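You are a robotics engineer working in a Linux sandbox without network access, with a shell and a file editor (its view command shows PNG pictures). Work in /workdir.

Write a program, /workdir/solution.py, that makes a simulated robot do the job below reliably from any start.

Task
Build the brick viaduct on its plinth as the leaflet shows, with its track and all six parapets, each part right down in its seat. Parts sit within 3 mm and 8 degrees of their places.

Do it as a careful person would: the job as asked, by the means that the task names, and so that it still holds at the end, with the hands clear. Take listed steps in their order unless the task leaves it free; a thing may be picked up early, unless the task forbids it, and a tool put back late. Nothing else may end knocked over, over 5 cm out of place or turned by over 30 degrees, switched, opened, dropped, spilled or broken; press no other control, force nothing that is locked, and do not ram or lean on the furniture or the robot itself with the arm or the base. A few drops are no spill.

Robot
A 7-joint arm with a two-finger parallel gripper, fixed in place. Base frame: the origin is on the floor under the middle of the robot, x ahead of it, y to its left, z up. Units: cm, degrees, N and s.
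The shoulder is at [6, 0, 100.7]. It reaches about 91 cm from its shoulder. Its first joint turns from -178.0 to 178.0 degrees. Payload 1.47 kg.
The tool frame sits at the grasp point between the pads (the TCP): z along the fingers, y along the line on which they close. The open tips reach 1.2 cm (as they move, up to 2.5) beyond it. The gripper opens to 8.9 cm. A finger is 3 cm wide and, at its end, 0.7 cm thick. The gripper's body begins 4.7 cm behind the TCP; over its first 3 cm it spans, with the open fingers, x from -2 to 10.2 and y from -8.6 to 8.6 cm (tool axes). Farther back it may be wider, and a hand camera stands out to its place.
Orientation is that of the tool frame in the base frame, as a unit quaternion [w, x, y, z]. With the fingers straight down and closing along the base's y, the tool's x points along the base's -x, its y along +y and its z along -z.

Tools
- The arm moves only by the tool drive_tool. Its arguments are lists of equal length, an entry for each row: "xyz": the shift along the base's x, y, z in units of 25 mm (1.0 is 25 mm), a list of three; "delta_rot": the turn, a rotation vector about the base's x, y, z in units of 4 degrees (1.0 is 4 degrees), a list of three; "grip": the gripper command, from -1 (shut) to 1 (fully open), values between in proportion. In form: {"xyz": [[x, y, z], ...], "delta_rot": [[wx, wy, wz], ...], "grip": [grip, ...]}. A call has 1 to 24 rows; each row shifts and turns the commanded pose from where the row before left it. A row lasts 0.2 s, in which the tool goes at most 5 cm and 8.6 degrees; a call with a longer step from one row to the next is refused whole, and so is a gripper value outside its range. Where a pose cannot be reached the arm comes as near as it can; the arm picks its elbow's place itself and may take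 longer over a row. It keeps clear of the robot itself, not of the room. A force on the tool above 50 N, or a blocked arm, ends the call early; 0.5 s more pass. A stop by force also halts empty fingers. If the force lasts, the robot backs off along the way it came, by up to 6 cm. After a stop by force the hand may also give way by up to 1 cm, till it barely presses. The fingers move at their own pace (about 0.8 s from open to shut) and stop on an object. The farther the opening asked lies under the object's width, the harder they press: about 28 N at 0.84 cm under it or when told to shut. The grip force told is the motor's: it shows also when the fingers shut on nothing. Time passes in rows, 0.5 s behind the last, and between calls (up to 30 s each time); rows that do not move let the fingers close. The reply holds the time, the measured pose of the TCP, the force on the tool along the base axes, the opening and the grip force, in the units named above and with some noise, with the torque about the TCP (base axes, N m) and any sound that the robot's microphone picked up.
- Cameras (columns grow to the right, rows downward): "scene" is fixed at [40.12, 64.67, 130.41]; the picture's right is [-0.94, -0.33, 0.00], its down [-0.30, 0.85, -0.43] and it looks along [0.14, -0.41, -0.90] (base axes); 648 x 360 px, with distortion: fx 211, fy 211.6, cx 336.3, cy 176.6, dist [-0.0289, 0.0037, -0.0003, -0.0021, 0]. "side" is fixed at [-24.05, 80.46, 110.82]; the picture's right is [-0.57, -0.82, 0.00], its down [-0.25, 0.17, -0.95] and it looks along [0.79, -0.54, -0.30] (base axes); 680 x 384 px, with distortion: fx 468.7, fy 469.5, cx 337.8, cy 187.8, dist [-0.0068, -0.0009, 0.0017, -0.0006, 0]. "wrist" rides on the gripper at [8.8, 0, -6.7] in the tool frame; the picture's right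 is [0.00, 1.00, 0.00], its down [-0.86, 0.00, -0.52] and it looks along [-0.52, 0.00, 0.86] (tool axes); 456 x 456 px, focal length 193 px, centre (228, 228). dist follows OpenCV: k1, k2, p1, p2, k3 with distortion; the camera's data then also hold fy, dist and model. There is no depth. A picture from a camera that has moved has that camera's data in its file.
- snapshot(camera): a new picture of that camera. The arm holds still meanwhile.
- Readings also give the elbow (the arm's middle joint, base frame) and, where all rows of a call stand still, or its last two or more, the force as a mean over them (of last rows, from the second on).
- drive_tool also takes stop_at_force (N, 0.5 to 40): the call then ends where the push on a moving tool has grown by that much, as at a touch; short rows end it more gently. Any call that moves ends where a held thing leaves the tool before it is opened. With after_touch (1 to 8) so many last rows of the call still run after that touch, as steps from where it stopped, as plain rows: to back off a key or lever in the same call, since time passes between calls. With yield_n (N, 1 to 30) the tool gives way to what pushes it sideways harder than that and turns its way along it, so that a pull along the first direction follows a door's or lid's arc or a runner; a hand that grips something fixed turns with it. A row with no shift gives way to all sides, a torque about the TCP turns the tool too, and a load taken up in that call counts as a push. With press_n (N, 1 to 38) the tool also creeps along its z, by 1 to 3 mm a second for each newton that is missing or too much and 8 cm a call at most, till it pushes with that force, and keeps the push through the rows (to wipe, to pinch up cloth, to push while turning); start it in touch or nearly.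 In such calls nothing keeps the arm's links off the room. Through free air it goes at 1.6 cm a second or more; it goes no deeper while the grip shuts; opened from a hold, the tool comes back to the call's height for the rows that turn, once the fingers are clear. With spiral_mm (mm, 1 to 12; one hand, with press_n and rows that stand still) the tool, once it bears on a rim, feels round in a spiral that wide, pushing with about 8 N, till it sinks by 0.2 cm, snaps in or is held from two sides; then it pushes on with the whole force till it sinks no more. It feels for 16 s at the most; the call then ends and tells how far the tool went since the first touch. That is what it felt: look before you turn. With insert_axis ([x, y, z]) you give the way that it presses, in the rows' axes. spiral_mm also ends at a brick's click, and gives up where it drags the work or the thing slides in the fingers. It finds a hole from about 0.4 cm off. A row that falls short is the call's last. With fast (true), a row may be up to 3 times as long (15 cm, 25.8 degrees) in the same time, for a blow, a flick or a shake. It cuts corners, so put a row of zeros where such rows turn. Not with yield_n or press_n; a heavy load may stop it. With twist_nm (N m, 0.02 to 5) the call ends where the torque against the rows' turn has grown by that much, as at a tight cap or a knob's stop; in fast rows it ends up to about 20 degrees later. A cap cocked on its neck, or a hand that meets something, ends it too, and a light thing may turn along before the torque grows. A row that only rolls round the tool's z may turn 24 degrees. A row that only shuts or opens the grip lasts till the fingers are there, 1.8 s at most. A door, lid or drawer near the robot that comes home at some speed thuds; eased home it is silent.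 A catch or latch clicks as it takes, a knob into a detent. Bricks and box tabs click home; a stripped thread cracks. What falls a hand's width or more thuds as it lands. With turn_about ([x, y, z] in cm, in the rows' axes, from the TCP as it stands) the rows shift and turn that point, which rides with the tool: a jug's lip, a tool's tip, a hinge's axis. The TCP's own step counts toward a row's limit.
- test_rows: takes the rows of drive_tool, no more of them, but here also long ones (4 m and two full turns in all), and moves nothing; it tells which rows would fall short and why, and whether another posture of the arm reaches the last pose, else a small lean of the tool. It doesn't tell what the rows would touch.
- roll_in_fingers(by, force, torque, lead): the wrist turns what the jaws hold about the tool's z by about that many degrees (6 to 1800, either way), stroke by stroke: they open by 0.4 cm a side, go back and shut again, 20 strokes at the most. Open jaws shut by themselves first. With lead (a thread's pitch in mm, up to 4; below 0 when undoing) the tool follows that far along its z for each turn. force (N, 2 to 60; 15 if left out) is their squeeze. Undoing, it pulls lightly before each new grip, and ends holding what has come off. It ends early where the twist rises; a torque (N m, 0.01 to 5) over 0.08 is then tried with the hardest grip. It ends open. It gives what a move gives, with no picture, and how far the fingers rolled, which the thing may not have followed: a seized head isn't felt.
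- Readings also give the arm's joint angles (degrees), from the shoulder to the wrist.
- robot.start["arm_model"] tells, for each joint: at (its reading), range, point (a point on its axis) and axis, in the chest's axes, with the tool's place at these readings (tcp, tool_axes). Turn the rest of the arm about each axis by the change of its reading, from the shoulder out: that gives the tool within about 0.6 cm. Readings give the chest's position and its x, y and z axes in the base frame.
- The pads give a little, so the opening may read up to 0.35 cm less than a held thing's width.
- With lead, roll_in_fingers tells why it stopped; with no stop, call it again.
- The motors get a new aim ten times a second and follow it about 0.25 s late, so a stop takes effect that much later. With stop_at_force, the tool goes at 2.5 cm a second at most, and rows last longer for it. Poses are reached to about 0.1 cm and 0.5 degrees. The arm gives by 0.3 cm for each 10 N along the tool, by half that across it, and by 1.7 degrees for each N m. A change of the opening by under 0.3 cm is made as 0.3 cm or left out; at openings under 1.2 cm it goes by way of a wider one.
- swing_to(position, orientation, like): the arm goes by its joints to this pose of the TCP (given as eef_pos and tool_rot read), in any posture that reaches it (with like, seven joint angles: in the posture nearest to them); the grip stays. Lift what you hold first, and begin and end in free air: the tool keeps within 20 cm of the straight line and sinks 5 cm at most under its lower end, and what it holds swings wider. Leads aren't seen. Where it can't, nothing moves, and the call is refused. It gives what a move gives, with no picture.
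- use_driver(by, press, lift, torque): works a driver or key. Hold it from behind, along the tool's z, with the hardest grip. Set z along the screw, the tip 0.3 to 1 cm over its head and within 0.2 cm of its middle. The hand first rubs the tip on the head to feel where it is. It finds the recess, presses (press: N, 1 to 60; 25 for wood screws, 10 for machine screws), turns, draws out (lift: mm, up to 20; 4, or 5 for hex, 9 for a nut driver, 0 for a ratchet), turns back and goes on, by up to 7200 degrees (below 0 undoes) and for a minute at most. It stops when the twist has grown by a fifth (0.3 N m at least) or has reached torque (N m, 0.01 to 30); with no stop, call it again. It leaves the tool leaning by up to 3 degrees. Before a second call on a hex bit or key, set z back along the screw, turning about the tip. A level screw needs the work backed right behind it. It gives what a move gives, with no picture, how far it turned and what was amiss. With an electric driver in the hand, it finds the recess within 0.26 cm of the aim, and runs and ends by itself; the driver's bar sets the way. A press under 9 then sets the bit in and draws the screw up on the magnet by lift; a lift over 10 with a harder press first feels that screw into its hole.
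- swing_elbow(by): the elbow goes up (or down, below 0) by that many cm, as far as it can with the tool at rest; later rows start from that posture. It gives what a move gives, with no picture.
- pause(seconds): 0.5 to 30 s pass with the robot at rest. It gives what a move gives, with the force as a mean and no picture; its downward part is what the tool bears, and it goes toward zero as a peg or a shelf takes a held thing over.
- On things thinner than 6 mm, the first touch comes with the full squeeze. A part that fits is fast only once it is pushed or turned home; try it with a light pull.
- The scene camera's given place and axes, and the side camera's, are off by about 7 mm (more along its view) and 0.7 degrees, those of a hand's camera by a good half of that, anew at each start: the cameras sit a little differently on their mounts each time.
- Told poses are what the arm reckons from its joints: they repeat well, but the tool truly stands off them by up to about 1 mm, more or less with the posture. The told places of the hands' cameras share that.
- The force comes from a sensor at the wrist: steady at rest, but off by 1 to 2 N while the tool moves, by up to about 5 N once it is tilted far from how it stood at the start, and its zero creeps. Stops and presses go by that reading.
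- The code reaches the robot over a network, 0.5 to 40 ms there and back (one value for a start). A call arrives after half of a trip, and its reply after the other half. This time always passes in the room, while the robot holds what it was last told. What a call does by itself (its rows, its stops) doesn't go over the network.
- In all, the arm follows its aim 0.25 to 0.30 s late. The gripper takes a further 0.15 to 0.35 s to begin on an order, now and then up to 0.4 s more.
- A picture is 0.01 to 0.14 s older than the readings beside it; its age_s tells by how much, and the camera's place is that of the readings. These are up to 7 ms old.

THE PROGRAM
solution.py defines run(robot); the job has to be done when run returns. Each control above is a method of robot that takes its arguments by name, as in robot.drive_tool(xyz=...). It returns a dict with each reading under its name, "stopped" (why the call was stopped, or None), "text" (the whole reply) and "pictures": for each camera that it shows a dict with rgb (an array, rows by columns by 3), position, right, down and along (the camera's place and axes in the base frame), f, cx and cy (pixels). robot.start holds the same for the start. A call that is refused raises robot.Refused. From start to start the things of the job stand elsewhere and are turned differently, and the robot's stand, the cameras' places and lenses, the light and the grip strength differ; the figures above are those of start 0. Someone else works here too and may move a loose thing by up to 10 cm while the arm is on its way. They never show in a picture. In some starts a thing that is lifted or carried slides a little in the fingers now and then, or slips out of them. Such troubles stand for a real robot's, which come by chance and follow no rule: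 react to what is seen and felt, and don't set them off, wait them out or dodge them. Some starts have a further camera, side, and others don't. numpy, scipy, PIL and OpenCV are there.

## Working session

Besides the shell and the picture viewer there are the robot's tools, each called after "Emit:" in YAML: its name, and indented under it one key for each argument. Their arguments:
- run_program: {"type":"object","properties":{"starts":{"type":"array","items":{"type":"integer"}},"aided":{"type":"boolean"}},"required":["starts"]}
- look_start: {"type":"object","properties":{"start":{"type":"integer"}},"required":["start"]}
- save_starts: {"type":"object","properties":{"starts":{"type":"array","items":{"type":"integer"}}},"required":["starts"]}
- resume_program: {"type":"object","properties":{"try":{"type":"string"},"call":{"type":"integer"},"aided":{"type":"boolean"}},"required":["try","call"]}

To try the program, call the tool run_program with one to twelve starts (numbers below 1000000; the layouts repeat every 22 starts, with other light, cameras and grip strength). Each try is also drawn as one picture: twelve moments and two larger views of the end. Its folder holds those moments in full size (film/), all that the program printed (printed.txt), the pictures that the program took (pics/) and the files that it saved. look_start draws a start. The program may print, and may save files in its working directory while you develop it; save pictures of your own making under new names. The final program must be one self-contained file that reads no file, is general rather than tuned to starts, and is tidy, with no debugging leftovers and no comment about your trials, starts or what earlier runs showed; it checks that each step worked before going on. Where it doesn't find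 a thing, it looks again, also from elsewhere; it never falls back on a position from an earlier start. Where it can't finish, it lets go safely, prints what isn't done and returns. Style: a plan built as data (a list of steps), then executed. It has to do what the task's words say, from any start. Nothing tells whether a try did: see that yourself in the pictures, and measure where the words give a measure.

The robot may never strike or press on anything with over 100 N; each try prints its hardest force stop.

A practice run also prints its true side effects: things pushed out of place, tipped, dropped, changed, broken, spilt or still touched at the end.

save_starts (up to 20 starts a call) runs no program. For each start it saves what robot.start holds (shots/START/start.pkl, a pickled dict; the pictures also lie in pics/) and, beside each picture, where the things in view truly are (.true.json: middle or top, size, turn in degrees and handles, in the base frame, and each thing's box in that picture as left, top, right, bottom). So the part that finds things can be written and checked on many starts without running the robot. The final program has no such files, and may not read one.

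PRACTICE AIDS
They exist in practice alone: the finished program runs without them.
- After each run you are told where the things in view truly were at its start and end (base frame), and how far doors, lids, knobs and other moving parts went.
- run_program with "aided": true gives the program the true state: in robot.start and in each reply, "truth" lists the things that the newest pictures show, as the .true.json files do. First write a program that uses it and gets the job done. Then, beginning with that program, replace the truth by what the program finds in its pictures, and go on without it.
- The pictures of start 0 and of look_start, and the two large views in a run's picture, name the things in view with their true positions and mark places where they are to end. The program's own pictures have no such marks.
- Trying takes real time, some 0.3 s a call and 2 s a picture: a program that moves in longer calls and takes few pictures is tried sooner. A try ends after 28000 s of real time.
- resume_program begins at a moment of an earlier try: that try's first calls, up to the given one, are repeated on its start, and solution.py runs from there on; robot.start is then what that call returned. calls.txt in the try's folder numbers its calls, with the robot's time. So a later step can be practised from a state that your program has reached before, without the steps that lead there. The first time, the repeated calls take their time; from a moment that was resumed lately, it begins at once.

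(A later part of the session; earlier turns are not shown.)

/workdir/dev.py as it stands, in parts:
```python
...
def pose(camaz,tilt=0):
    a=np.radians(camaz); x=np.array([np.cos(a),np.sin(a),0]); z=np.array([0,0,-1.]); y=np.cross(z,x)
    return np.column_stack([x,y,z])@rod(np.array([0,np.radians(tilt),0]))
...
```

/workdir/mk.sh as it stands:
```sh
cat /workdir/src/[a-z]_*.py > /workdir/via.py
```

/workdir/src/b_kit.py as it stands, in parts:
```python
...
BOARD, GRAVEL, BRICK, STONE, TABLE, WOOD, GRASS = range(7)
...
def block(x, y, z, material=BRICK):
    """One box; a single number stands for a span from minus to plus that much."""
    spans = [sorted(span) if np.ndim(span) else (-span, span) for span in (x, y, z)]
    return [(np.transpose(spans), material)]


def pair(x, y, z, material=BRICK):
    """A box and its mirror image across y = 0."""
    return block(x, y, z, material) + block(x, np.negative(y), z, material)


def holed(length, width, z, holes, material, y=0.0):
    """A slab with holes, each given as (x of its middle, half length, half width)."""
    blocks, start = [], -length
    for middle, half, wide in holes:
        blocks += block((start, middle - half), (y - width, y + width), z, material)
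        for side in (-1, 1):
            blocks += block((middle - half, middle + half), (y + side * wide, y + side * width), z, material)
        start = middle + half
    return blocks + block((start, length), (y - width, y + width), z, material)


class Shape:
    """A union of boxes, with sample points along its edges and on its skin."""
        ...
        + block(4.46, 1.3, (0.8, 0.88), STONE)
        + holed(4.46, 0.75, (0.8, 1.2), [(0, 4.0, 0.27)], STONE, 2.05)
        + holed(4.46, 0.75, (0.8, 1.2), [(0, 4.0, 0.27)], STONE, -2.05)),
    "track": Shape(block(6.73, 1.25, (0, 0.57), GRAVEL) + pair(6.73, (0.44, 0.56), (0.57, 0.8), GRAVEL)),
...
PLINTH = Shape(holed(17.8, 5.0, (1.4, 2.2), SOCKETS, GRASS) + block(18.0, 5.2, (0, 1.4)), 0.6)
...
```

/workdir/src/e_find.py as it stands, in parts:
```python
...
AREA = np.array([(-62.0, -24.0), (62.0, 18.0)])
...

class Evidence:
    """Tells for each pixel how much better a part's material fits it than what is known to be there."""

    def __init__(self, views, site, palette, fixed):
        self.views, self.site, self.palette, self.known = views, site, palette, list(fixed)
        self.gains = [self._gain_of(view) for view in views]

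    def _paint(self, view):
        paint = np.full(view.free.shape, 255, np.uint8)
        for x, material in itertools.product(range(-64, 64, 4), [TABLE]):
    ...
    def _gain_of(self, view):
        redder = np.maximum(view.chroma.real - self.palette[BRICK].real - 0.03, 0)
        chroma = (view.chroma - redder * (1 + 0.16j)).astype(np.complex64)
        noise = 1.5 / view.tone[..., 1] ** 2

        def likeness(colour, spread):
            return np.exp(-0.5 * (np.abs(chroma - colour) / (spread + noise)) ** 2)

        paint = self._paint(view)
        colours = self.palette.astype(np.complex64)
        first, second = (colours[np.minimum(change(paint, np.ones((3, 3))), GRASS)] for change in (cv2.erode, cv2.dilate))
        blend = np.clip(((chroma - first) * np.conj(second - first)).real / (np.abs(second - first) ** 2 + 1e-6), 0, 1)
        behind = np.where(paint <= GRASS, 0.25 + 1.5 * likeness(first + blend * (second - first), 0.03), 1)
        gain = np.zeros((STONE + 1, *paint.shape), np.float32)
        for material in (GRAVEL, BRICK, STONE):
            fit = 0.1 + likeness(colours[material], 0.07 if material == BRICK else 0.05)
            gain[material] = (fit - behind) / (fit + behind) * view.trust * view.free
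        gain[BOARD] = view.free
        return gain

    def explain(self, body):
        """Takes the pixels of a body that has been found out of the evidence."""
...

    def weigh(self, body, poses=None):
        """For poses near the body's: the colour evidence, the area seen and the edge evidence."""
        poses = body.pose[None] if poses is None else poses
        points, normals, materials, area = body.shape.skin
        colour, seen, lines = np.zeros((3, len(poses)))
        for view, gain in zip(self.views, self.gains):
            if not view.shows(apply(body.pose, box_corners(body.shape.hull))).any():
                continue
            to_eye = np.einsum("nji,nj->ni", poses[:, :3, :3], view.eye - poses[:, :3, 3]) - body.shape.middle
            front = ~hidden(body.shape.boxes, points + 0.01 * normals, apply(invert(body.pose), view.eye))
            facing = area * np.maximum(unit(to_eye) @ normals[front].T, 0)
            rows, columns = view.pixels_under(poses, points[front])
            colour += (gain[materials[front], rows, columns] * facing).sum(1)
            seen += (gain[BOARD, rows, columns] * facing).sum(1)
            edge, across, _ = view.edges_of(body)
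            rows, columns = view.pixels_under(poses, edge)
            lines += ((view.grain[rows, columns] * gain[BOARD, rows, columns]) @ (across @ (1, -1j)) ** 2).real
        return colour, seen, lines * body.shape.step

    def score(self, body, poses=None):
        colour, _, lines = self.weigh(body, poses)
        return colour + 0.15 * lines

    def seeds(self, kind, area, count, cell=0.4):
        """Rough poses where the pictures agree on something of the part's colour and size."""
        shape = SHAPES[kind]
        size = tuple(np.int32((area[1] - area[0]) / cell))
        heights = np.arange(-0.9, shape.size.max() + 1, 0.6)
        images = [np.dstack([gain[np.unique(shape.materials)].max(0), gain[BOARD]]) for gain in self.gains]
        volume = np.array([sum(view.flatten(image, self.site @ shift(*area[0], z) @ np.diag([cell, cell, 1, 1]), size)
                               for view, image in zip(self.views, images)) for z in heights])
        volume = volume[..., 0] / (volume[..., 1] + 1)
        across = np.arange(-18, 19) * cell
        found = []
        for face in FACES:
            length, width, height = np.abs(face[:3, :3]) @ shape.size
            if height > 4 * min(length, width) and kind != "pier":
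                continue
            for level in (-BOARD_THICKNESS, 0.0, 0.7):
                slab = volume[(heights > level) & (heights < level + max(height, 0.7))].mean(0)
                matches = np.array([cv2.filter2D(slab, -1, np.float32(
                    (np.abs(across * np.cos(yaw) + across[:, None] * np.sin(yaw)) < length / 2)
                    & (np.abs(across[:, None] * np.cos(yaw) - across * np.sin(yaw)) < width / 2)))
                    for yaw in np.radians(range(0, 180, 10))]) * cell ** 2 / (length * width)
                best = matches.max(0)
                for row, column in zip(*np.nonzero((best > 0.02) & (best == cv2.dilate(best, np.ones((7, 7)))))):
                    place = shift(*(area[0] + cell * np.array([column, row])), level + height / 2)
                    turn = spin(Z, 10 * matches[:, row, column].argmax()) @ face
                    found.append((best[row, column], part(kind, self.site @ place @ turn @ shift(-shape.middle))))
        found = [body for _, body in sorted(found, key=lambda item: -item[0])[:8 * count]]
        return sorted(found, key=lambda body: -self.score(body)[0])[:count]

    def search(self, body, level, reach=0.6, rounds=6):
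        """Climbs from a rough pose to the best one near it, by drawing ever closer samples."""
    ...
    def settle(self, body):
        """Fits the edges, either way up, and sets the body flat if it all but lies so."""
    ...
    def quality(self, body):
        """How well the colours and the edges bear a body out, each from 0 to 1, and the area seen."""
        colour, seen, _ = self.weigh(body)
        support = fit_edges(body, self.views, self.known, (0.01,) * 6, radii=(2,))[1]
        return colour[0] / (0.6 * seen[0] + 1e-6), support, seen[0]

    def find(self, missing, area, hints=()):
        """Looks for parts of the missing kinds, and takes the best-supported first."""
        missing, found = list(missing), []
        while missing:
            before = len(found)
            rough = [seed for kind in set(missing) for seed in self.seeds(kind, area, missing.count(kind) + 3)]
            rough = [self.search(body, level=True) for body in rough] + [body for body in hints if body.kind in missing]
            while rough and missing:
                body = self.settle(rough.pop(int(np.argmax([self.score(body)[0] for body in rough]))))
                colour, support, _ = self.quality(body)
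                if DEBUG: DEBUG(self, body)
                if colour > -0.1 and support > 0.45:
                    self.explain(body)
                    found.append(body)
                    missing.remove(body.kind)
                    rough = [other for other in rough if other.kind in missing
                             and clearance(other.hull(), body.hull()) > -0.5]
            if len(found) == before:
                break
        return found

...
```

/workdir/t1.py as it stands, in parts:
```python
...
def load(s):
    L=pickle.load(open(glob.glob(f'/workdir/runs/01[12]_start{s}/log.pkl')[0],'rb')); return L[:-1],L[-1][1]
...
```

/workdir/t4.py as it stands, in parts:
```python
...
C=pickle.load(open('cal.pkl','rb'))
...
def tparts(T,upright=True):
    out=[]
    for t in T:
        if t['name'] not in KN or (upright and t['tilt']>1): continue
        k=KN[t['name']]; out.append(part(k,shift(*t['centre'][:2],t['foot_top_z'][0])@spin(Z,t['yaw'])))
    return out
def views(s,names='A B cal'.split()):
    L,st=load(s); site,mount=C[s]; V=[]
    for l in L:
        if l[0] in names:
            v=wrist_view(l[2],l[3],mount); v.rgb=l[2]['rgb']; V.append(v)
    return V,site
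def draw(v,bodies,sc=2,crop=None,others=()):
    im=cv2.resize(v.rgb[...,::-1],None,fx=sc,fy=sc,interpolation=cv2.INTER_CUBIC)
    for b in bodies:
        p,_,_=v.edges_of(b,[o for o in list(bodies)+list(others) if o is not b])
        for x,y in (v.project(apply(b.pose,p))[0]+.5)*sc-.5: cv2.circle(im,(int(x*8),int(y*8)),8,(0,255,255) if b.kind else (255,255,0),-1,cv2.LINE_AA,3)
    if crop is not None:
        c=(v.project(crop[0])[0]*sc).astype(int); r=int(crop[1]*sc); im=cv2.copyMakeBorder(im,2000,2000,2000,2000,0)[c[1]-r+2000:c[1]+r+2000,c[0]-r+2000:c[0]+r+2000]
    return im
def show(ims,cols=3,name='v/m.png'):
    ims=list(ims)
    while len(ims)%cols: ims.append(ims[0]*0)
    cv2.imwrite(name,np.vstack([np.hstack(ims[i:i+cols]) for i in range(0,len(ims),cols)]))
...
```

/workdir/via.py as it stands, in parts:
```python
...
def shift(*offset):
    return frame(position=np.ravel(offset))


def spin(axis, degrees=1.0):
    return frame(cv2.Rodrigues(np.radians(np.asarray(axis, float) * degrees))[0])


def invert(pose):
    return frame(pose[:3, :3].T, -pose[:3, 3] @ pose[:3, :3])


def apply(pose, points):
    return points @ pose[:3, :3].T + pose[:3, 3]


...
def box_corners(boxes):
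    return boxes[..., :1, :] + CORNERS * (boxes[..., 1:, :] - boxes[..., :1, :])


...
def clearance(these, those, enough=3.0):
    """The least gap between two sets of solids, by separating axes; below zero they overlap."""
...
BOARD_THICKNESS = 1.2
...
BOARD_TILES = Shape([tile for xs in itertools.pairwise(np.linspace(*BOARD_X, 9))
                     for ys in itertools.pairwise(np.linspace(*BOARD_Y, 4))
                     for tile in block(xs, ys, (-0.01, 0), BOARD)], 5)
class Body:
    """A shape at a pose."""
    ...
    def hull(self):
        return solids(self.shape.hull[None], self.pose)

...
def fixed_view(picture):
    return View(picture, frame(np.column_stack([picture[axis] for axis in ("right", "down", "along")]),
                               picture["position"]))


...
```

```bash
cd /workdir; python - <<'E'
p='/workdir/src/e_find.py'; s=open(p).read()
s=s.replace("0.25 + 1.5 * likeness","0.25 + likeness")
s=s.replace('''class Evidence:
''','''class Ground:
    """The height, in the site, of what loose parts can rest on."""
    CELL = 0.05

    def __init__(self, site, bodies):
        self.to_cells = np.diag([1 / self.CELL, 1 / self.CELL, 1, 1]) @ shift(*-AREA[0], 0) @ invert(site)
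        heights = np.full(np.int32((AREA[1] - AREA[0]) / self.CELL)[::-1], -BOARD_THICKNESS, np.float32)
        boxes = [apply(self.to_cells @ body.pose, corners) for body in [Body(BOARD_TILES, site)] + list(bodies)
                 for corners in box_corners(body.shape.boxes)]
        for corners in sorted(boxes, key=lambda box: box[:, 2].max()):
            cv2.fillConvexPoly(heights, cv2.convexHull(np.int32(corners[:, :2])), corners[:, 2].max())
        self.lowest, self.highest = cv2.erode(heights, np.ones((7, 7))), cv2.dilate(heights, np.ones((7, 7)))

    def misfit(self, shape, poses):
        """How far the shape floats or is sunk at each of the poses."""
        matrices = self.to_cells @ poses
        x, y, z = (matrices[:, :3, :3] @ shape.edges[::2, 0].T + matrices[:, :3, 3:]).transpose(1, 0, 2)
        cells = y.astype(int).clip(0, len(self.lowest) - 1), x.astype(int).clip(0, self.lowest.shape[1] - 1)
        return np.maximum((self.lowest[cells] - z).max(1), (z - self.highest[cells]).min(1)).clip(0)


class Evidence:
''')
s=s.replace("        self.gains = [self._gain_of(view) for view in views]\n","        self.gains = [self._gain_of(view) for view in views]\n        self.ground = Ground(site, fixed)\n")
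s=s.replace('''        colour, _, lines = self.weigh(body, poses)
        return colour + 0.15 * lines
''','''        poses = body.pose[None] if poses is None else poses
        colour, seen, lines = self.weigh(body, poses)
        return colour + 0.15 * lines - 0.4 * seen * (self.ground.misfit(body.shape, poses) - 0.15).clip(0, 2)
''')
s=s.replace('''    def weigh(self, body, poses=None):''','''    def weigh(self, body, poses):''').replace('''        poses = body.pose[None] if poses is None else poses
        points, normals, materials''','''        points, normals, materials''').replace("self.weigh(body)","self.weigh(body, body.pose[None])")
s=s.replace('''        found = [body for _, body in sorted(found, key=lambda item: -item[0])[:8 * count]]
        return sorted(found, key=lambda body: -self.score(body)[0])[:count]
''','''        found = [body for _, body in sorted(found, key=lambda item: -item[0])[:12 * count]]
        chosen = []
        for body in sorted(found, key=lambda body: -self.score(body)[0]):
            if sum(np.linalg.norm(body.middle - other.middle) < 3 for other in chosen) < 2:
                chosen.append(body)
        return chosen[:2 * count]
''')
a=s.index("    def find(")
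s=s[:a]+'''    def confirm(self, body):
        """The body, fitted closely, if the pictures bear it out; it then counts as known."""
        body = self.settle(body)
        colour, support, seen = self.quality(body)
        if DEBUG: DEBUG(self, body)
        if colour > (-0.35 if body.kind == "parapet" else 0.2) and support > 0.45 and seen > body.shape.size.max():
            self.explain(body)
            return body

    def find(self, missing, area, hints=()):
        """Looks for the missing kinds: big parts before parapets, and the plainest first."""
        found = []
        for group in ([kind for kind in missing if kind != "parapet"], [kind for kind in missing if kind == "parapet"]):
            wanted = None
            while group and len(group) != wanted:
                wanted = len(group)
                rough = [self.search(seed, level=True) for kind in sorted(set(group))
                         for seed in self.seeds(kind, area, group.count(kind) + 1)]
                rough += [body for body in hints if body.kind in group]
                while rough := [body for body in rough if body.kind in group
                                and all(clearance(body.hull(), other.hull()) > -0.4 for other in found)]:
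                    body = self.confirm(rough.pop(int(np.argmax([self.score(body)[0] for body in rough]))))
                    if body:
                        found.append(body)
                        group.remove(body.kind)
        return found

DEBUG=None
'''
open(p,'w').write(s)
E
sh mk.sh; (python t7.py 0,1,2,3,4,5,7,9 AB > o1.txt & python t7.py 11,12,13,15,17,18,19,20 AB > o2.txt; wait); cat o1.txt o2.txt | sed 's/ views//; s/  / /g'
```

```text
0 A 7 10.4 s; found 7 of 7: abu 0.79/0.64 | dec 0.82/0.56 | dec 0.83/0.56 | abu 0.77/0.63 | dec 0.86/0.63 | pie 0.77/0.75 | pie 0.73/0.71 | 
0 B 7 10.3 s; found 9 of 9: arc 0.89/0.72 | arc 0.83/0.72 | arc 0.89/0.74 | par 0.46/0.72 | par 0.22/0.65 | par(28,-7,0.8) t0 !6.7 y-6 t0 0.52/0.83 | par(26,-9,1.3) t2 !3.9 y0 t2 0.16/0.78 | par(26,-13,1.5) t18 !0.5 y0 t18 -0.02/0.63 | par -0.06/0.89 | 
1 A 7 11.9 s; found 7 of 7: dec(-42,-12,0.8) t5 !0.2 y0 t5 0.84/0.56 | dec 0.85/0.63 | abu 0.75/0.71 | abu 0.73/0.69 | pie 0.83/0.76 | pie 0.70/0.76 | dec(-22,-19,0.8) t3 !0.4 y0 t3 0.78/0.60 | 
1 B 7 10.2 s; found 9 of 9: arc 0.88/0.86 | arc 0.85/0.85 | arc 0.78/0.82 | par(45,-3,-0.2) t91 !9.4 y27 t36 0.77/0.61 | par 0.76/0.67 | par 0.01/0.92 | par(26,-9,1.2) t1 !4.0 y0 t1 0.02/0.88 | par(26,-13,1.7) t2 !0.4 y0 t2 -0.04/0.77 | par -0.09/0.95 | 
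2 A 7 9.5 s; found 7 of 7: dec 0.85/0.51 | dec 0.85/0.57 | abu 0.79/0.68 | pie 0.82/0.79 | abu 0.77/0.66 | dec 0.88/0.59 | pie 0.70/0.75 | 
2 B 7 9.1 s; found 9 of 9: arc 0.87/0.86 | arc 0.85/0.85 | arc 0.79/0.83 | par 0.42/0.83 | par(46,-13,-0.3) t0 !8.3 y83 t0 0.48/0.81 | par -0.00/0.70 | par -0.01/0.87 | par(26,-9,1.3) t1 !8.0 y0 t1 0.06/0.85 | par -0.05/0.90 | 
3 A 5 8.0 s; found 7 of 7: abu 0.72/0.68 | dec 0.81/0.63 | dec 0.85/0.61 | dec 0.79/0.64 | abu 0.87/0.82 | pie 0.56/0.81 | pie 0.57/0.77 | 
3 B 7 10.1 s; found 9 of 9: arc 0.87/0.79 | arc 0.87/0.79 | arc 0.77/0.81 | par 0.40/0.80 | par(37,-9,0.9) t0 !4.0 y0 t0 0.02/0.67 | par -0.08/0.69 | par(26,-9,1.1) t1 !4.0 y0 t1 0.06/0.87 | par(26,-13,1.7) t1 !0.7 y0 t1 -0.00/0.83 | par 0.07/0.95 | 
4 A 6 7.4 s; found 7 of 7: abu 0.69/0.53 | dec 0.89/0.55 | dec 0.85/0.47 | abu 0.75/0.66 | dec 0.84/0.62 | pie 0.71/0.66 | pie 0.68/0.73 | 
4 B 7 9.7 s; found 9 of 9: arc 0.85/0.74 | arc 0.86/0.78 | arc 0.77/0.76 | par(37,-11,0.3) t89 !10.5 y-83 t89 0.80/0.62 | par 0.51/0.78 | par 0.78/0.50 | par(25,-3,0.9) t0 !10.2 y-80 t0 0.36/0.81 | par(26,-13,1.5) t1 !0.4 y0 t1 0.09/0.67 | par(26,-17,0.9) t0 !0.4 y0 t0 -0.07/0.81 | 
5 A 6 7.6 s; found 7 of 7: dec 0.84/0.50 | dec 0.87/0.54 | abu 0.76/0.59 | abu 0.79/0.70 | pie 0.73/0.69 | dec 0.84/0.61 | pie 0.69/0.72 | 
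5 B 7 12.0 s; found 9 of 9: arc 0.92/0.76 | arc 0.83/0.79 | arc 0.80/0.81 | par 0.37/0.80 | par(37,-9,1.2) t2 !8.0 y0 t2 0.07/0.82 | par 0.07/0.87 | par(26,-9,1.2) t1 !4.0 y0 t1 0.09/0.81 | par(26,-13,1.3) t5 !0.2 y0 t5 0.08/0.66 | par -0.03/0.90 | 
7 A 7 10.5 s; found 7 of 7: dec 0.86/0.55 | abu 0.70/0.64 | dec 0.85/0.58 | pie 0.73/0.76 | dec 0.86/0.57 | pie 0.74/0.74 | abu 0.71/0.70 | 
7 B 7 12.5 s; found 9 of 9: arc 0.87/0.86 | arc 0.86/0.89 | arc 0.81/0.86 | par(46,-4,-0.3) t90 !10.7 y-26 t90 0.79/0.62 | par 0.53/0.84 | par(37,-9,1.2) t0 !4.0 y0 t0 0.10/0.87 | par 0.09/0.90 | par 0.07/0.90 | par 0.02/0.91 | 
9 A 6 8.1 s; found 7 of 7: dec 0.87/0.56 | abu 0.65/0.64 | abu 0.69/0.70 | dec 0.82/0.52 | pie 0.74/0.73 | dec 0.85/0.64 | pie 0.60/0.72 | 
9 B 7 13.1 s; found 9 of 9: arc 0.82/0.80 | arc 0.83/0.82 | arc 0.77/0.81 | par 0.48/0.83 | par(37,-9,1.2) t1 !4.0 y0 t1 -0.04/0.82 | par -0.04/0.80 | par(26,-9,1.3) t3 !3.9 y0 t3 0.00/0.81 | par(26,-13,1.4) t6 !0.1 y0 t6 0.01/0.68 | par -0.15/0.89 | 
11 A 7 10.2 s; found 7 of 7: dec 0.69/0.65 | dec 0.82/0.60 | abu 0.78/0.72 | dec 0.82/0.67 | abu 0.78/0.74 | pie 0.66/0.78 | pie 0.76/0.79 | 
11 B 7 9.9 s; found 9 of 9: arc 0.86/0.91 | arc 0.78/0.87 | arc 0.82/0.88 | par 0.40/0.90 | par(28,2,0.9) t0 !13.0 y7 t0 0.47/0.84 | par(46,-14,-0.4) t0 !8.6 y-55 t0 0.28/0.89 | par 0.57/0.82 | par 0.02/0.91 | par 0.06/0.90 | 
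12 A 6 9.2 s; found 7 of 7: dec 0.80/0.63 | dec 0.85/0.66 | abu 0.71/0.65 | dec 0.84/0.70 | abu 0.78/0.78 | pie 0.79/0.81 | pie 0.70/0.77 | 
12 B 7 12.2 s; found 9 of 9: arc 0.83/0.81 | arc 0.78/0.78 | arc 0.80/0.82 | par 0.80/0.60 | par(34,-4,0.8) t0 !11.3 y44 t-88 0.38/0.85 | par(47,-17,-0.4) t0 !9.4 y58 t0 0.51/0.85 | par(37,-17,0.9) t0 !0.3 y0 t0 0.05/0.78 | par(26,-13,1.6) t2 !0.4 y0 t2 0.01/0.77 | par -0.04/0.90 | 
13 A 6 6.6 s; found 7 of 7: dec 0.83/0.63 | dec 0.80/0.64 | abu 0.68/0.72 | pie 0.68/0.81 | dec 0.80/0.68 | abu 0.69/0.66 | pie 0.59/0.79 | 
13 B 7 10.9 s; found 9 of 9: arc 0.87/0.85 | arc 0.79/0.84 | arc 0.82/0.86 | par(39,-6,0.8) t0 !7.0 y23 t0 0.45/0.87 | par 0.39/0.85 | par 0.78/0.58 | par -0.05/0.91 | par(26,-9,1.2) t0 !8.1 y0 t0 -0.03/0.88 | par -0.04/0.92 | 
15 A 6 7.7 s; found 7 of 7: pie(-52,-5,-0.2) t90 !0.1 y28 t0 0.81/0.84 | dec 0.86/0.62 | dec 0.79/0.53 | dec 0.82/0.61 | abu 0.67/0.59 | pie 0.64/0.77 | abu 0.64/0.65 | 
15 B 7 10.3 s; found 9 of 9: arc 0.87/0.85 | arc 0.85/0.81 | arc 0.79/0.83 | par 0.37/0.87 | par 0.41/0.82 | par(37,-9,1.2) t1 !7.1 y62 t1 -0.04/0.83 | par -0.05/0.88 | par(26,-9,1.3) t1 !8.0 y0 t1 -0.07/0.83 | par -0.09/0.92 | 
17 A 7 7.2 s; found 7 of 7: dec 0.83/0.49 | dec 0.85/0.54 | dec(-30,-19,0.8) t5 !0.2 y0 t5 0.81/0.55 | abu 0.67/0.65 | pie 0.70/0.73 | abu 0.66/0.66 | pie 0.64/0.70 | 
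17 B 7 11.2 s; found 9 of 9: arc 0.86/0.83 | arc 0.85/0.80 | arc 0.77/0.79 | par 0.28/0.87 | par(44,-10,0.6) t15 !7.3 y14 t15 0.54/0.80 | par -0.03/0.77 | par -0.05/0.88 | par(26,-9,1.2) t1 !3.9 y0 t1 -0.05/0.80 | par(26,-13,1.4) t6 !0.1 y0 t6 -0.01/0.64 | 
18 A 7 8.7 s; found 7 of 7: dec 0.88/0.56 | dec 0.73/0.49 | abu 0.76/0.55 | abu 0.75/0.60 | pie 0.71/0.70 | dec 0.81/0.54 | pie 0.73/0.62 | 
18 B 7 11.1 s; found 9 of 9: arc 0.89/0.76 | arc 0.75/0.71 | arc 0.89/0.73 | par 0.82/0.53 | par 0.38/0.77 | par(24,2,0.9) t0 !14.0 y-83 t0 0.41/0.67 | par(45,-7,0.5) t13 !5.6 y-52 t-75 0.36/0.68 | par(38,-13,1.7) t3 !0.5 y0 t3 -0.00/0.75 | par 0.02/0.82 | 
19 A 7 9.5 s; found 7 of 7: abu 0.69/0.58 | dec 0.88/0.56 | abu 0.77/0.57 | dec(-31,-14,0.5) t5 !0.2 y0 t5 0.86/0.62 | pie 0.65/0.61 | dec 0.86/0.58 | pie 0.76/0.64 | 
19 B 7 12.8 s; found 9 of 9: arc 0.83/0.74 | arc 0.76/0.73 | arc 0.79/0.78 | par(46,-3,-0.4) t87 !0.1 y0 t-7 0.83/0.55 | par(46,-16,-0.4) t0 !8.9 y64 t0 0.47/0.81 | par(37,-13,1.3) t6 !0.0 y0 t6 0.02/0.72 | par 0.02/0.86 | par(26,-9,1.2) t0 !4.0 y0 t0 0.03/0.82 | par(26,-13,1.4) t7 !0.2 y0 t7 0.06/0.73 | 
20 A 7 9.2 s; found 7 of 7: dec 0.79/0.56 | dec 0.84/0.57 | abu 0.61/0.67 | dec 0.86/0.58 | abu 0.69/0.65 | pie 0.59/0.75 | pie 0.66/0.76 | 
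20 B 7 12.7 s; found 9 of 9: arc 0.79/0.83 | arc 0.79/0.82 | arc 0.79/0.84 | par(39,-2,0.9) t0 !9.2 y-54 t0 0.31/0.89 | par 0.40/0.87 | par 0.49/0.79 | par 0.04/0.89 | par(26,-9,1.2) t0 !4.0 y0 t0 -0.03/0.84 | par(26,-13,1.6) t2 !0.5 y0 t2 0.00/0.68 | 
```

```bash
cd /workdir
python - <<'E'
p='/workdir/src/b_kit.py'; s=open(p).read()
s=s.replace('''        + holed(4.46, 0.75, (0.8, 1.2), [(0, 4.0, 0.27)], STONE, 2.05)
        + holed(4.46, 0.75, (0.8, 1.2), [(0, 4.0, 0.27)], STONE, -2.05)),''','''        + pair(4.46, (1.3, 2.03), (0.8, 1.2), STONE) + pair(4.46, (2.57, 2.8), (0.8, 1.2), STONE)
        + pair((4.0, 4.46), (2.03, 2.57), (0.8, 1.2), STONE) + pair((-4.0, -4.46), (2.03, 2.57), (0.8, 1.2), STONE)),''')
s=s.replace("def holed(length, width, z, holes, material, y=0.0):","def holed(length, width, z, holes, material):")
s=s.replace('''        blocks += block((start, middle - half), (y - width, y + width), z, material)
        for side in (-1, 1):
            blocks += block((middle - half, middle + half), (y + side * wide, y + side * width), z, material)
''','''        blocks += block((start, middle - half), width, z, material)
        blocks += pair((middle - half, middle + half), (wide, width), z, material)
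''').replace("block((start, length), (y - width, y + width), z, material)","block((start, length), width, z, material)")
open(p,'w').write(s)
E
sh mk.sh; cat > t10.py <<'E'
from t4 import *
st=load(0)[1]; m=st['arm_model']; print(np.array(m['range']).tolist(), m['at']); print(np.round(m['point'],1).tolist()); print(m['tcp'],st['chest axes'])
L=pickle.load(open('runs/009_start14/log.pkl','rb'))+pickle.load(open('runs/010_start14/log.pkl','rb'))
print([(i,l[0]) for i,l in enumerate(L) if l[1]=='wrist' and ('dec' in l[0] or 'par' in l[0] or 'tra' in l[0])][:80])
ims=[]
for s in (0,3,12):
    st=load(s)[1]; site=C[s][0]
    for c in ('scene','side'):
        if c not in st['pictures']: continue
        v=fixed_view(st['pictures'][c]); p=st['pictures'][c]; v.rgb=cv2.undistort(p['rgb'],v.lens,np.array(p['dist']))
        b=Body(Shape(block((-18.5,23),(0,.3),(0,28)),1),site@shift(0,13.4,-1.2)@spin(X,-25))
        ims.append(cv2.resize(draw(v,[b,Body(PLINTH,site)],1),(648,360)))
show(ims,3)
E
python t10.py
```

```text
[[-175.0, 175.0], [-116.0, 118.0], [-175.0, 175.0], [-3.0, 181.0], [-175.0, 175.0], [-95.0, 178.0], [-175.0, 175.0]] [-42.87, -15.62, 23.72, 122.64, 6.56, 71.79, 158.01]
[[6.0, 0.0, 0.0], [6.0, 0.0, 0.0], [0.2, 5.4, 28.2], [5.0, 3.8, 29.5], [37.8, -8.5, 26.2], [37.8, -8.5, 26.2], [44.8, -11.3, 16.4]]
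[44.85, -11.33, 1.47] [[1.0, 0.0, 0.0], [0.0, 1.0, 0.0], [0.0, 0.0, 1.0]]
[(42, 'deck'), (43, 'deck'), (44, 'deck'), (45, 'deck'), (46, 'deck'), (48, 'deck'), (49, 'deck'), (50, 'deck'), (51, 'deck'), (52, 'deck'), (54, 'deck'), (55, 'deck'), (56, 'deck'), (57, 'deck'), (58, 'deck'), (60, 'track'), (61, 'track'), (62, 'track'), (63, 'track'), (64, 'track'), (65, 'track'), (67, 'track'), (68, 'track'), (69, 'track'), (70, 'track'), (71, 'track'), (72, 'track'), (74, 'para'), (75, 'para'), (76, 'para'), (77, 'para'), (78, 'para'), (79, 'para'), (81, 'para'), (82, 'para'), (83, 'para'), (84, 'para'), (85, 'para'), (86, 'para'), (88, 'para'), (89, 'para'), (90, 'para'), (91, 'para'), (92, 'para'), (93, 'para')]
```

View /workdir/v/m.png

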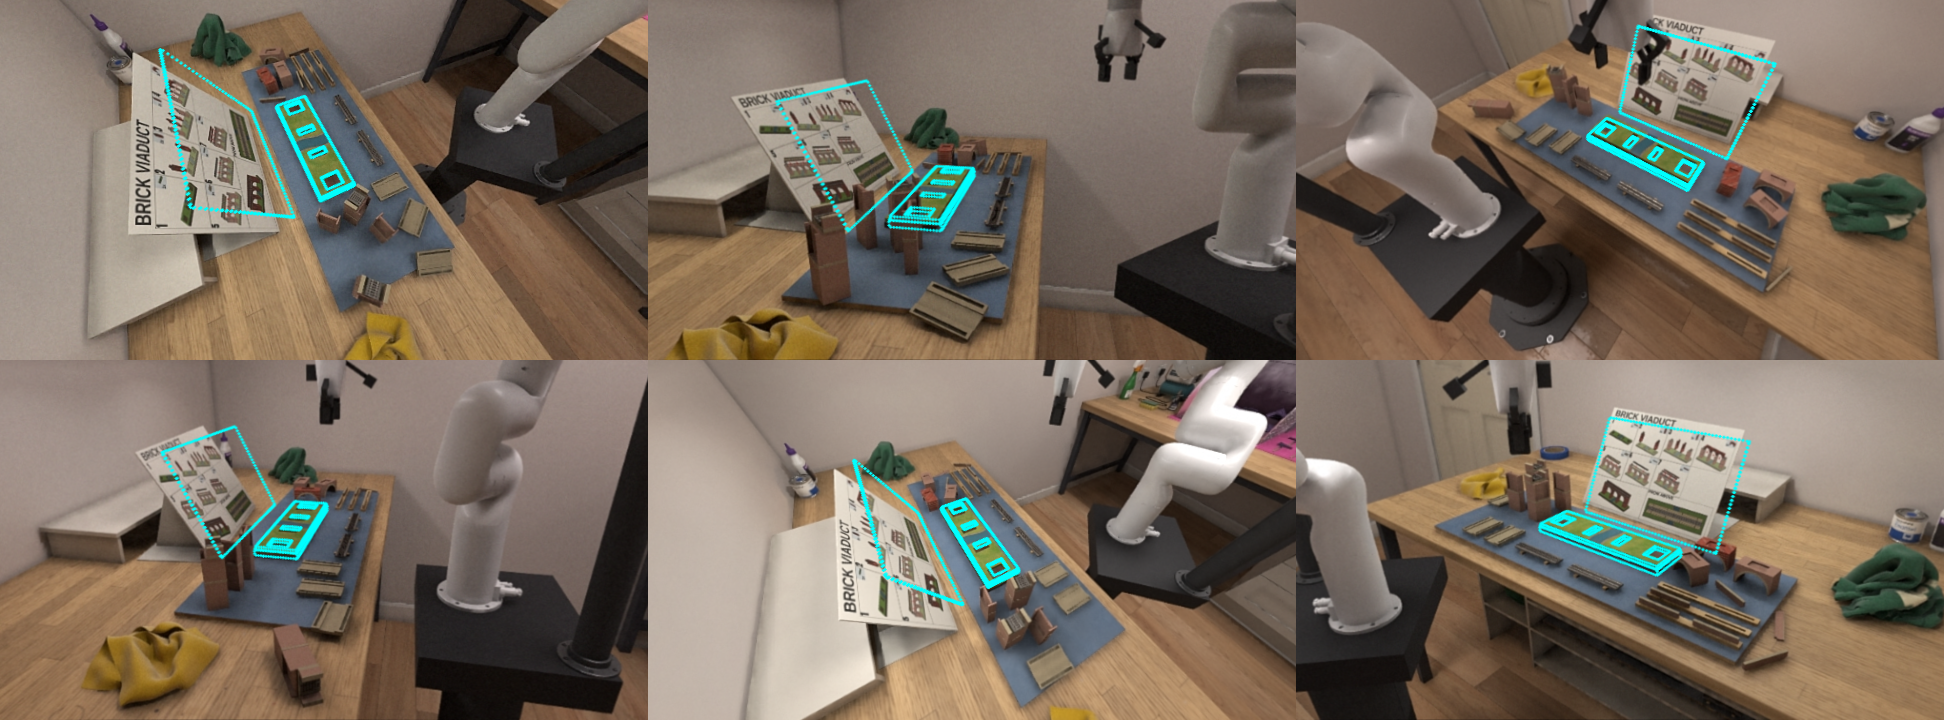

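```bash
cd /workdir; df -h . | tail -1; grep -h -E "^(grip|clos|shut|lift)" runs/009_start14/printed.txt runs/010_start14/printed.txt | cut -c1-170 | head -30; head -c 1500 runs/010_start14/printed.txt; tail -5 runs/010_start14/calls.txt | cut -c1-200; python - <<'E'
import pickle
L=pickle.load(open('runs/010_start14/log.pkl','rb'))
for l in L:
    if l[3]['stopped']: print(l[3]['text'][:900]); break
print(L[5][3])
E
```

```text
/dev/vda        252G  2.1G   80G   3% /
['stopped', 'text', 't', 'eef_pos', 'tool_rot', 'wrist_force', 'ft_torque', 'width', 'grip_force', 'joint angles', 'elbow', 'chest position', 'chest axes', 'taken', 'truth', 'pictures', 'arm_model']
track down 322.4 [39.05, -7.97, 78.71] F [-0.1, 0.0, 0.6] T [-0.02, -0.01, 0.0] w 4.12 0.0  {}
  shut 324.5 [39.06, -7.97, 78.74] F [0.0, 0.3, 0.9] T [-0.04, -0.01, 0.01] w 2.48 27.7  {'mean force': [-0.11, 0.08, 0.92]}
   truth viaduct track [39.0, -8.0, 79.3] -90.0 1 [78.8, 79.7]
   truth viaduct track [54.5, -6.3, 89.8] -90.0 1 [89.4, 90.3]
   off (0.15, 0) at [-0.01 -0.1   0.07] [0.3, 0.5, 1.3] True
   off (0.3, 0) at [ 0.06 -0.35  0.81] [0.3, -0.2, 0.5] True
   off (-0.15, 0) at [0.06 0.17 0.77] [0.2, -0.3, 1.4] True
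   off (-0.3, 0) at [0.04 0.29 0.75] [-0.2, -0.3, 1.2] True
   off (0, 0.1) at [ 0.2  -0.02  0.86] [0.0, -0.2, 1.3] True
   off (0, 0.2) at [ 0.29 -0.05  0.92] [-0.3, 0.0, 1.6] True
   off (0, -0.1) at [0.   0.01 0.79] [-0.1, 0.0, 1.1] True
   off (0, -0.2) at [-0.08 -0.01  0.8 ] [-0.4, 0.1, 1.9] True
   off (0, 0) at [0.03 0.04 0.78] [-0.4, -0.1, 1.1] True
   truth viaduct track [54.6, -6.7, 88.9] -91.0 3 [88.1, 89.7]
   truth viaduct track [54.5, -6.7, 88.9] -91.0 3 [88.1, 89.7]
track down 365.1 [38.96, 8.98, 78.83] F [-0.2, -0.1, 0.3] T [0.0, -0.02, 0.01] w 4.12 0.0  {}
  shut 366.5 [39.12, 9.04, 78.96] F [-0.1, -0.2, 4.9] T [0.03, 0.04, 0.0] w 1.31 0.1  {'mean force': [-0.35, -0.33, 3.15]}
   truth viaduct track [39.1, 9.0, 76.3] -90.0 0 [75.9, 76.7]
   truth416 460.9 s snapshot
417 462.0 s drive_tool
418 462.8 s drive_tool
419 462.8 s snapshot
420 462.8 s snapshot
t: 356.2
eef_pos: [54.53, -6.21, 91.64]
tool_rot: [0.0, 0.707, -0.707, 0.0]
wrist_force: [-0.4, -0.1, 1.1]
ft_torque: [0.02, 0.01, 0.0]
width: 1.31
grip_force: 0.5
joint angles: [-9.3, 6.8, 2.1, 117.5, -0.3, 55.7, 83.0]
elbow: [14.62, -1.19, 129.21]
joints allow a turn about the tool's z of: [90.0, -260.0]
chest position: [0.0, -0.01, 100.72]
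chest axes: [[1.0, 0.0, 0.0], [0.0, 1.0, 0.0], [0.0, 0.0, 1.0]]
stopped in row 3: the force on the tool changed by as much as was asked; the commanded pose now lies on the row's line, as far along as the tool got
{'stopped': None, 'text': "t: 358.4\neef_pos: [54.5, -6.27, 95.65]\ntool_rot: [-0.001, 0.707, -0.707, 0.001]\nwrist_force: [0.0, 0.3, 0.1]\nft_torque: [-0.06, 0.02, -0.01]\nwidth: 3.53\ngrip_force: 0.1\njoint angles: [-9.2, 4.2, 1.9, 113.8, -0.2, 61.9, 82.8]\nelbow: [13.29, -1.01, 129.5]\njoints allow a turn about the tool's z of: [90.0, -260.0]\nchest position: [0.0, -0.01, 100.72]\nchest axes: [[1.0, 0.0, 0.0], [0.0, 1.0, 0.0], [0.0, 0.0, 1.0]]", 't': 358.4, 'eef_pos': [54.5, -6.27, 95.65], 'tool_rot': [-0.001, 0.707, -0.707, 0.001], 'wrist_force': [0.0, 0.3, 0.1], 'ft_torque': [-0.06, 0.02, -0.01], 'width': 3.53, 'grip_force': 0.1, 'joint angles': [-9.2, 4.2, 1.9, 113.8, -0.2, 61.9, 82.8], 'elbow': [13.29, -1.01, 129.5], "joints allow a turn about the tool's z of": [90.0, -260.0], 'chest position': [0.0, -0.01, 100.72], 'chest axes': [[1.0, 0.0, 0.0], [0.0, 1.0, 0.0], [0.0, 0.0, 1.0]], 'truth': [{'name': 'viaduct abutment', 'centre': [54.5, 15.1, 83.0], 'size': [4.0, 5.2, 12.9], 'yaw': -90.0, 'tilt': 0, 'foot_top_z': [76.6, 89.5]}, {'name': 'viaduct pier', 'centre': [54.5, 5.0, 82.0], 'size': [2.0, 4.9, 10.9], 'yaw': 90.0, 'tilt': 0, 'foot_top_z': [76.6, 87.5]}, {'name': 'viaduct track', 'centre': [39.0, 9.0, 76.3], 'size': [13.5, 2.5, 0.8], 'yaw': -90.0, 'tilt': 0, 'foot_top_z': [75.9, 76.7]}, {'name': 'viaduct abutment', 'centre': [54.5, -14.0, 83.0], 'size': [4.0, 5.2, 12.9], 'yaw': 90.0, 'tilt': 0, 'foot_top_z': [76.6, 89.5]}, {'name': 'viaduct pier', 'centre': [54.5, -4.0, 82.0], 'size': [2.0, 4.9, 10.9], 'yaw': 90.0, 'tilt': 0, 'foot_top_z': [76.6, 87.5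]}, {'name': 'viaduct track', 'centre': [54.5, -6.7, 88.9], 'size': [13.5, 2.5, 0.8], 'yaw': -91.0, 'tilt': 3, 'foot_top_z': [88.1, 89.7]}, {'name': 'viaduct arch', 'centre': [54.5, -8.6, 85.2], 'size': [8.3, 4.0, 4.8], 'yaw': 90.0, 'tilt': 0, 'foot_top_z': [82.8, 87.6]}, {'name': 'deck slab', 'centre': [54.5, 9.5, 87.8], 'size': [8.9, 5.6, 1.2], 'yaw': -90.0, 'tilt': 0, 'foot_top_z': [87.1, 88.4]}, {'name': 'parapet wall', 'centre': [37.5, -25.1, 76.4], 'size': [8.8, 0.6, 1.7], 'yaw': -90.0, 'tilt': 0, 'foot_top_z': [75.5, 77.2]}, {'name': 'parapet wall', 'centre': [37.5, -36.9, 76.4], 'size': [8.8, 0.6, 1.7], 'yaw': -90.0, 'tilt': 0, 'foot_top_z': [75.5, 77.2]}, {'name': 'viaduct arch', 'centre': [54.6, 9.5, 85.2], 'size': [8.3, 4.0, 4.8], 'yaw': -90.0, 'tilt': 0, 'foot_top_z': [82.8, 87.6]}, {'name': 'deck slab', 'centre': [54.5, -8.5, 87.8], 'size': [8.9, 5.6, 1.2], 'yaw': 90.0, 'tilt': 0, 'foot_top_z': [87.1, 88.4]}, {'name': 'parapet wall', 'centre': [41.5, -25.1, 76.4], 'size': [8.8, 0.6, 1.7], 'yaw': -90.0, 'tilt': 0, 'foot_top_z': [75.5, 77.2]}, {'name': 'parapet wall', 'centre': [41.5, -36.9, 76.4], 'size': [8.8, 0.6, 1.7], 'yaw': -90.0, 'tilt': 0, 'foot_top_z': [75.5, 77.2]}, {'name': 'viaduct arch', 'centre': [54.6, 0.5, 85.2], 'size': [8.3, 4.0, 4.8], 'yaw': 90.0, 'tilt': 0, 'foot_top_z': [82.8, 87.6]}, {'name': 'deck slab', 'centre': [54.6, 0.6, 87.8], 'size': [8.9, 5.6, 1.2], 'yaw': -90.0, 'tilt': 0, 'foot_top_z': [87.1, 88.4]}]}
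```

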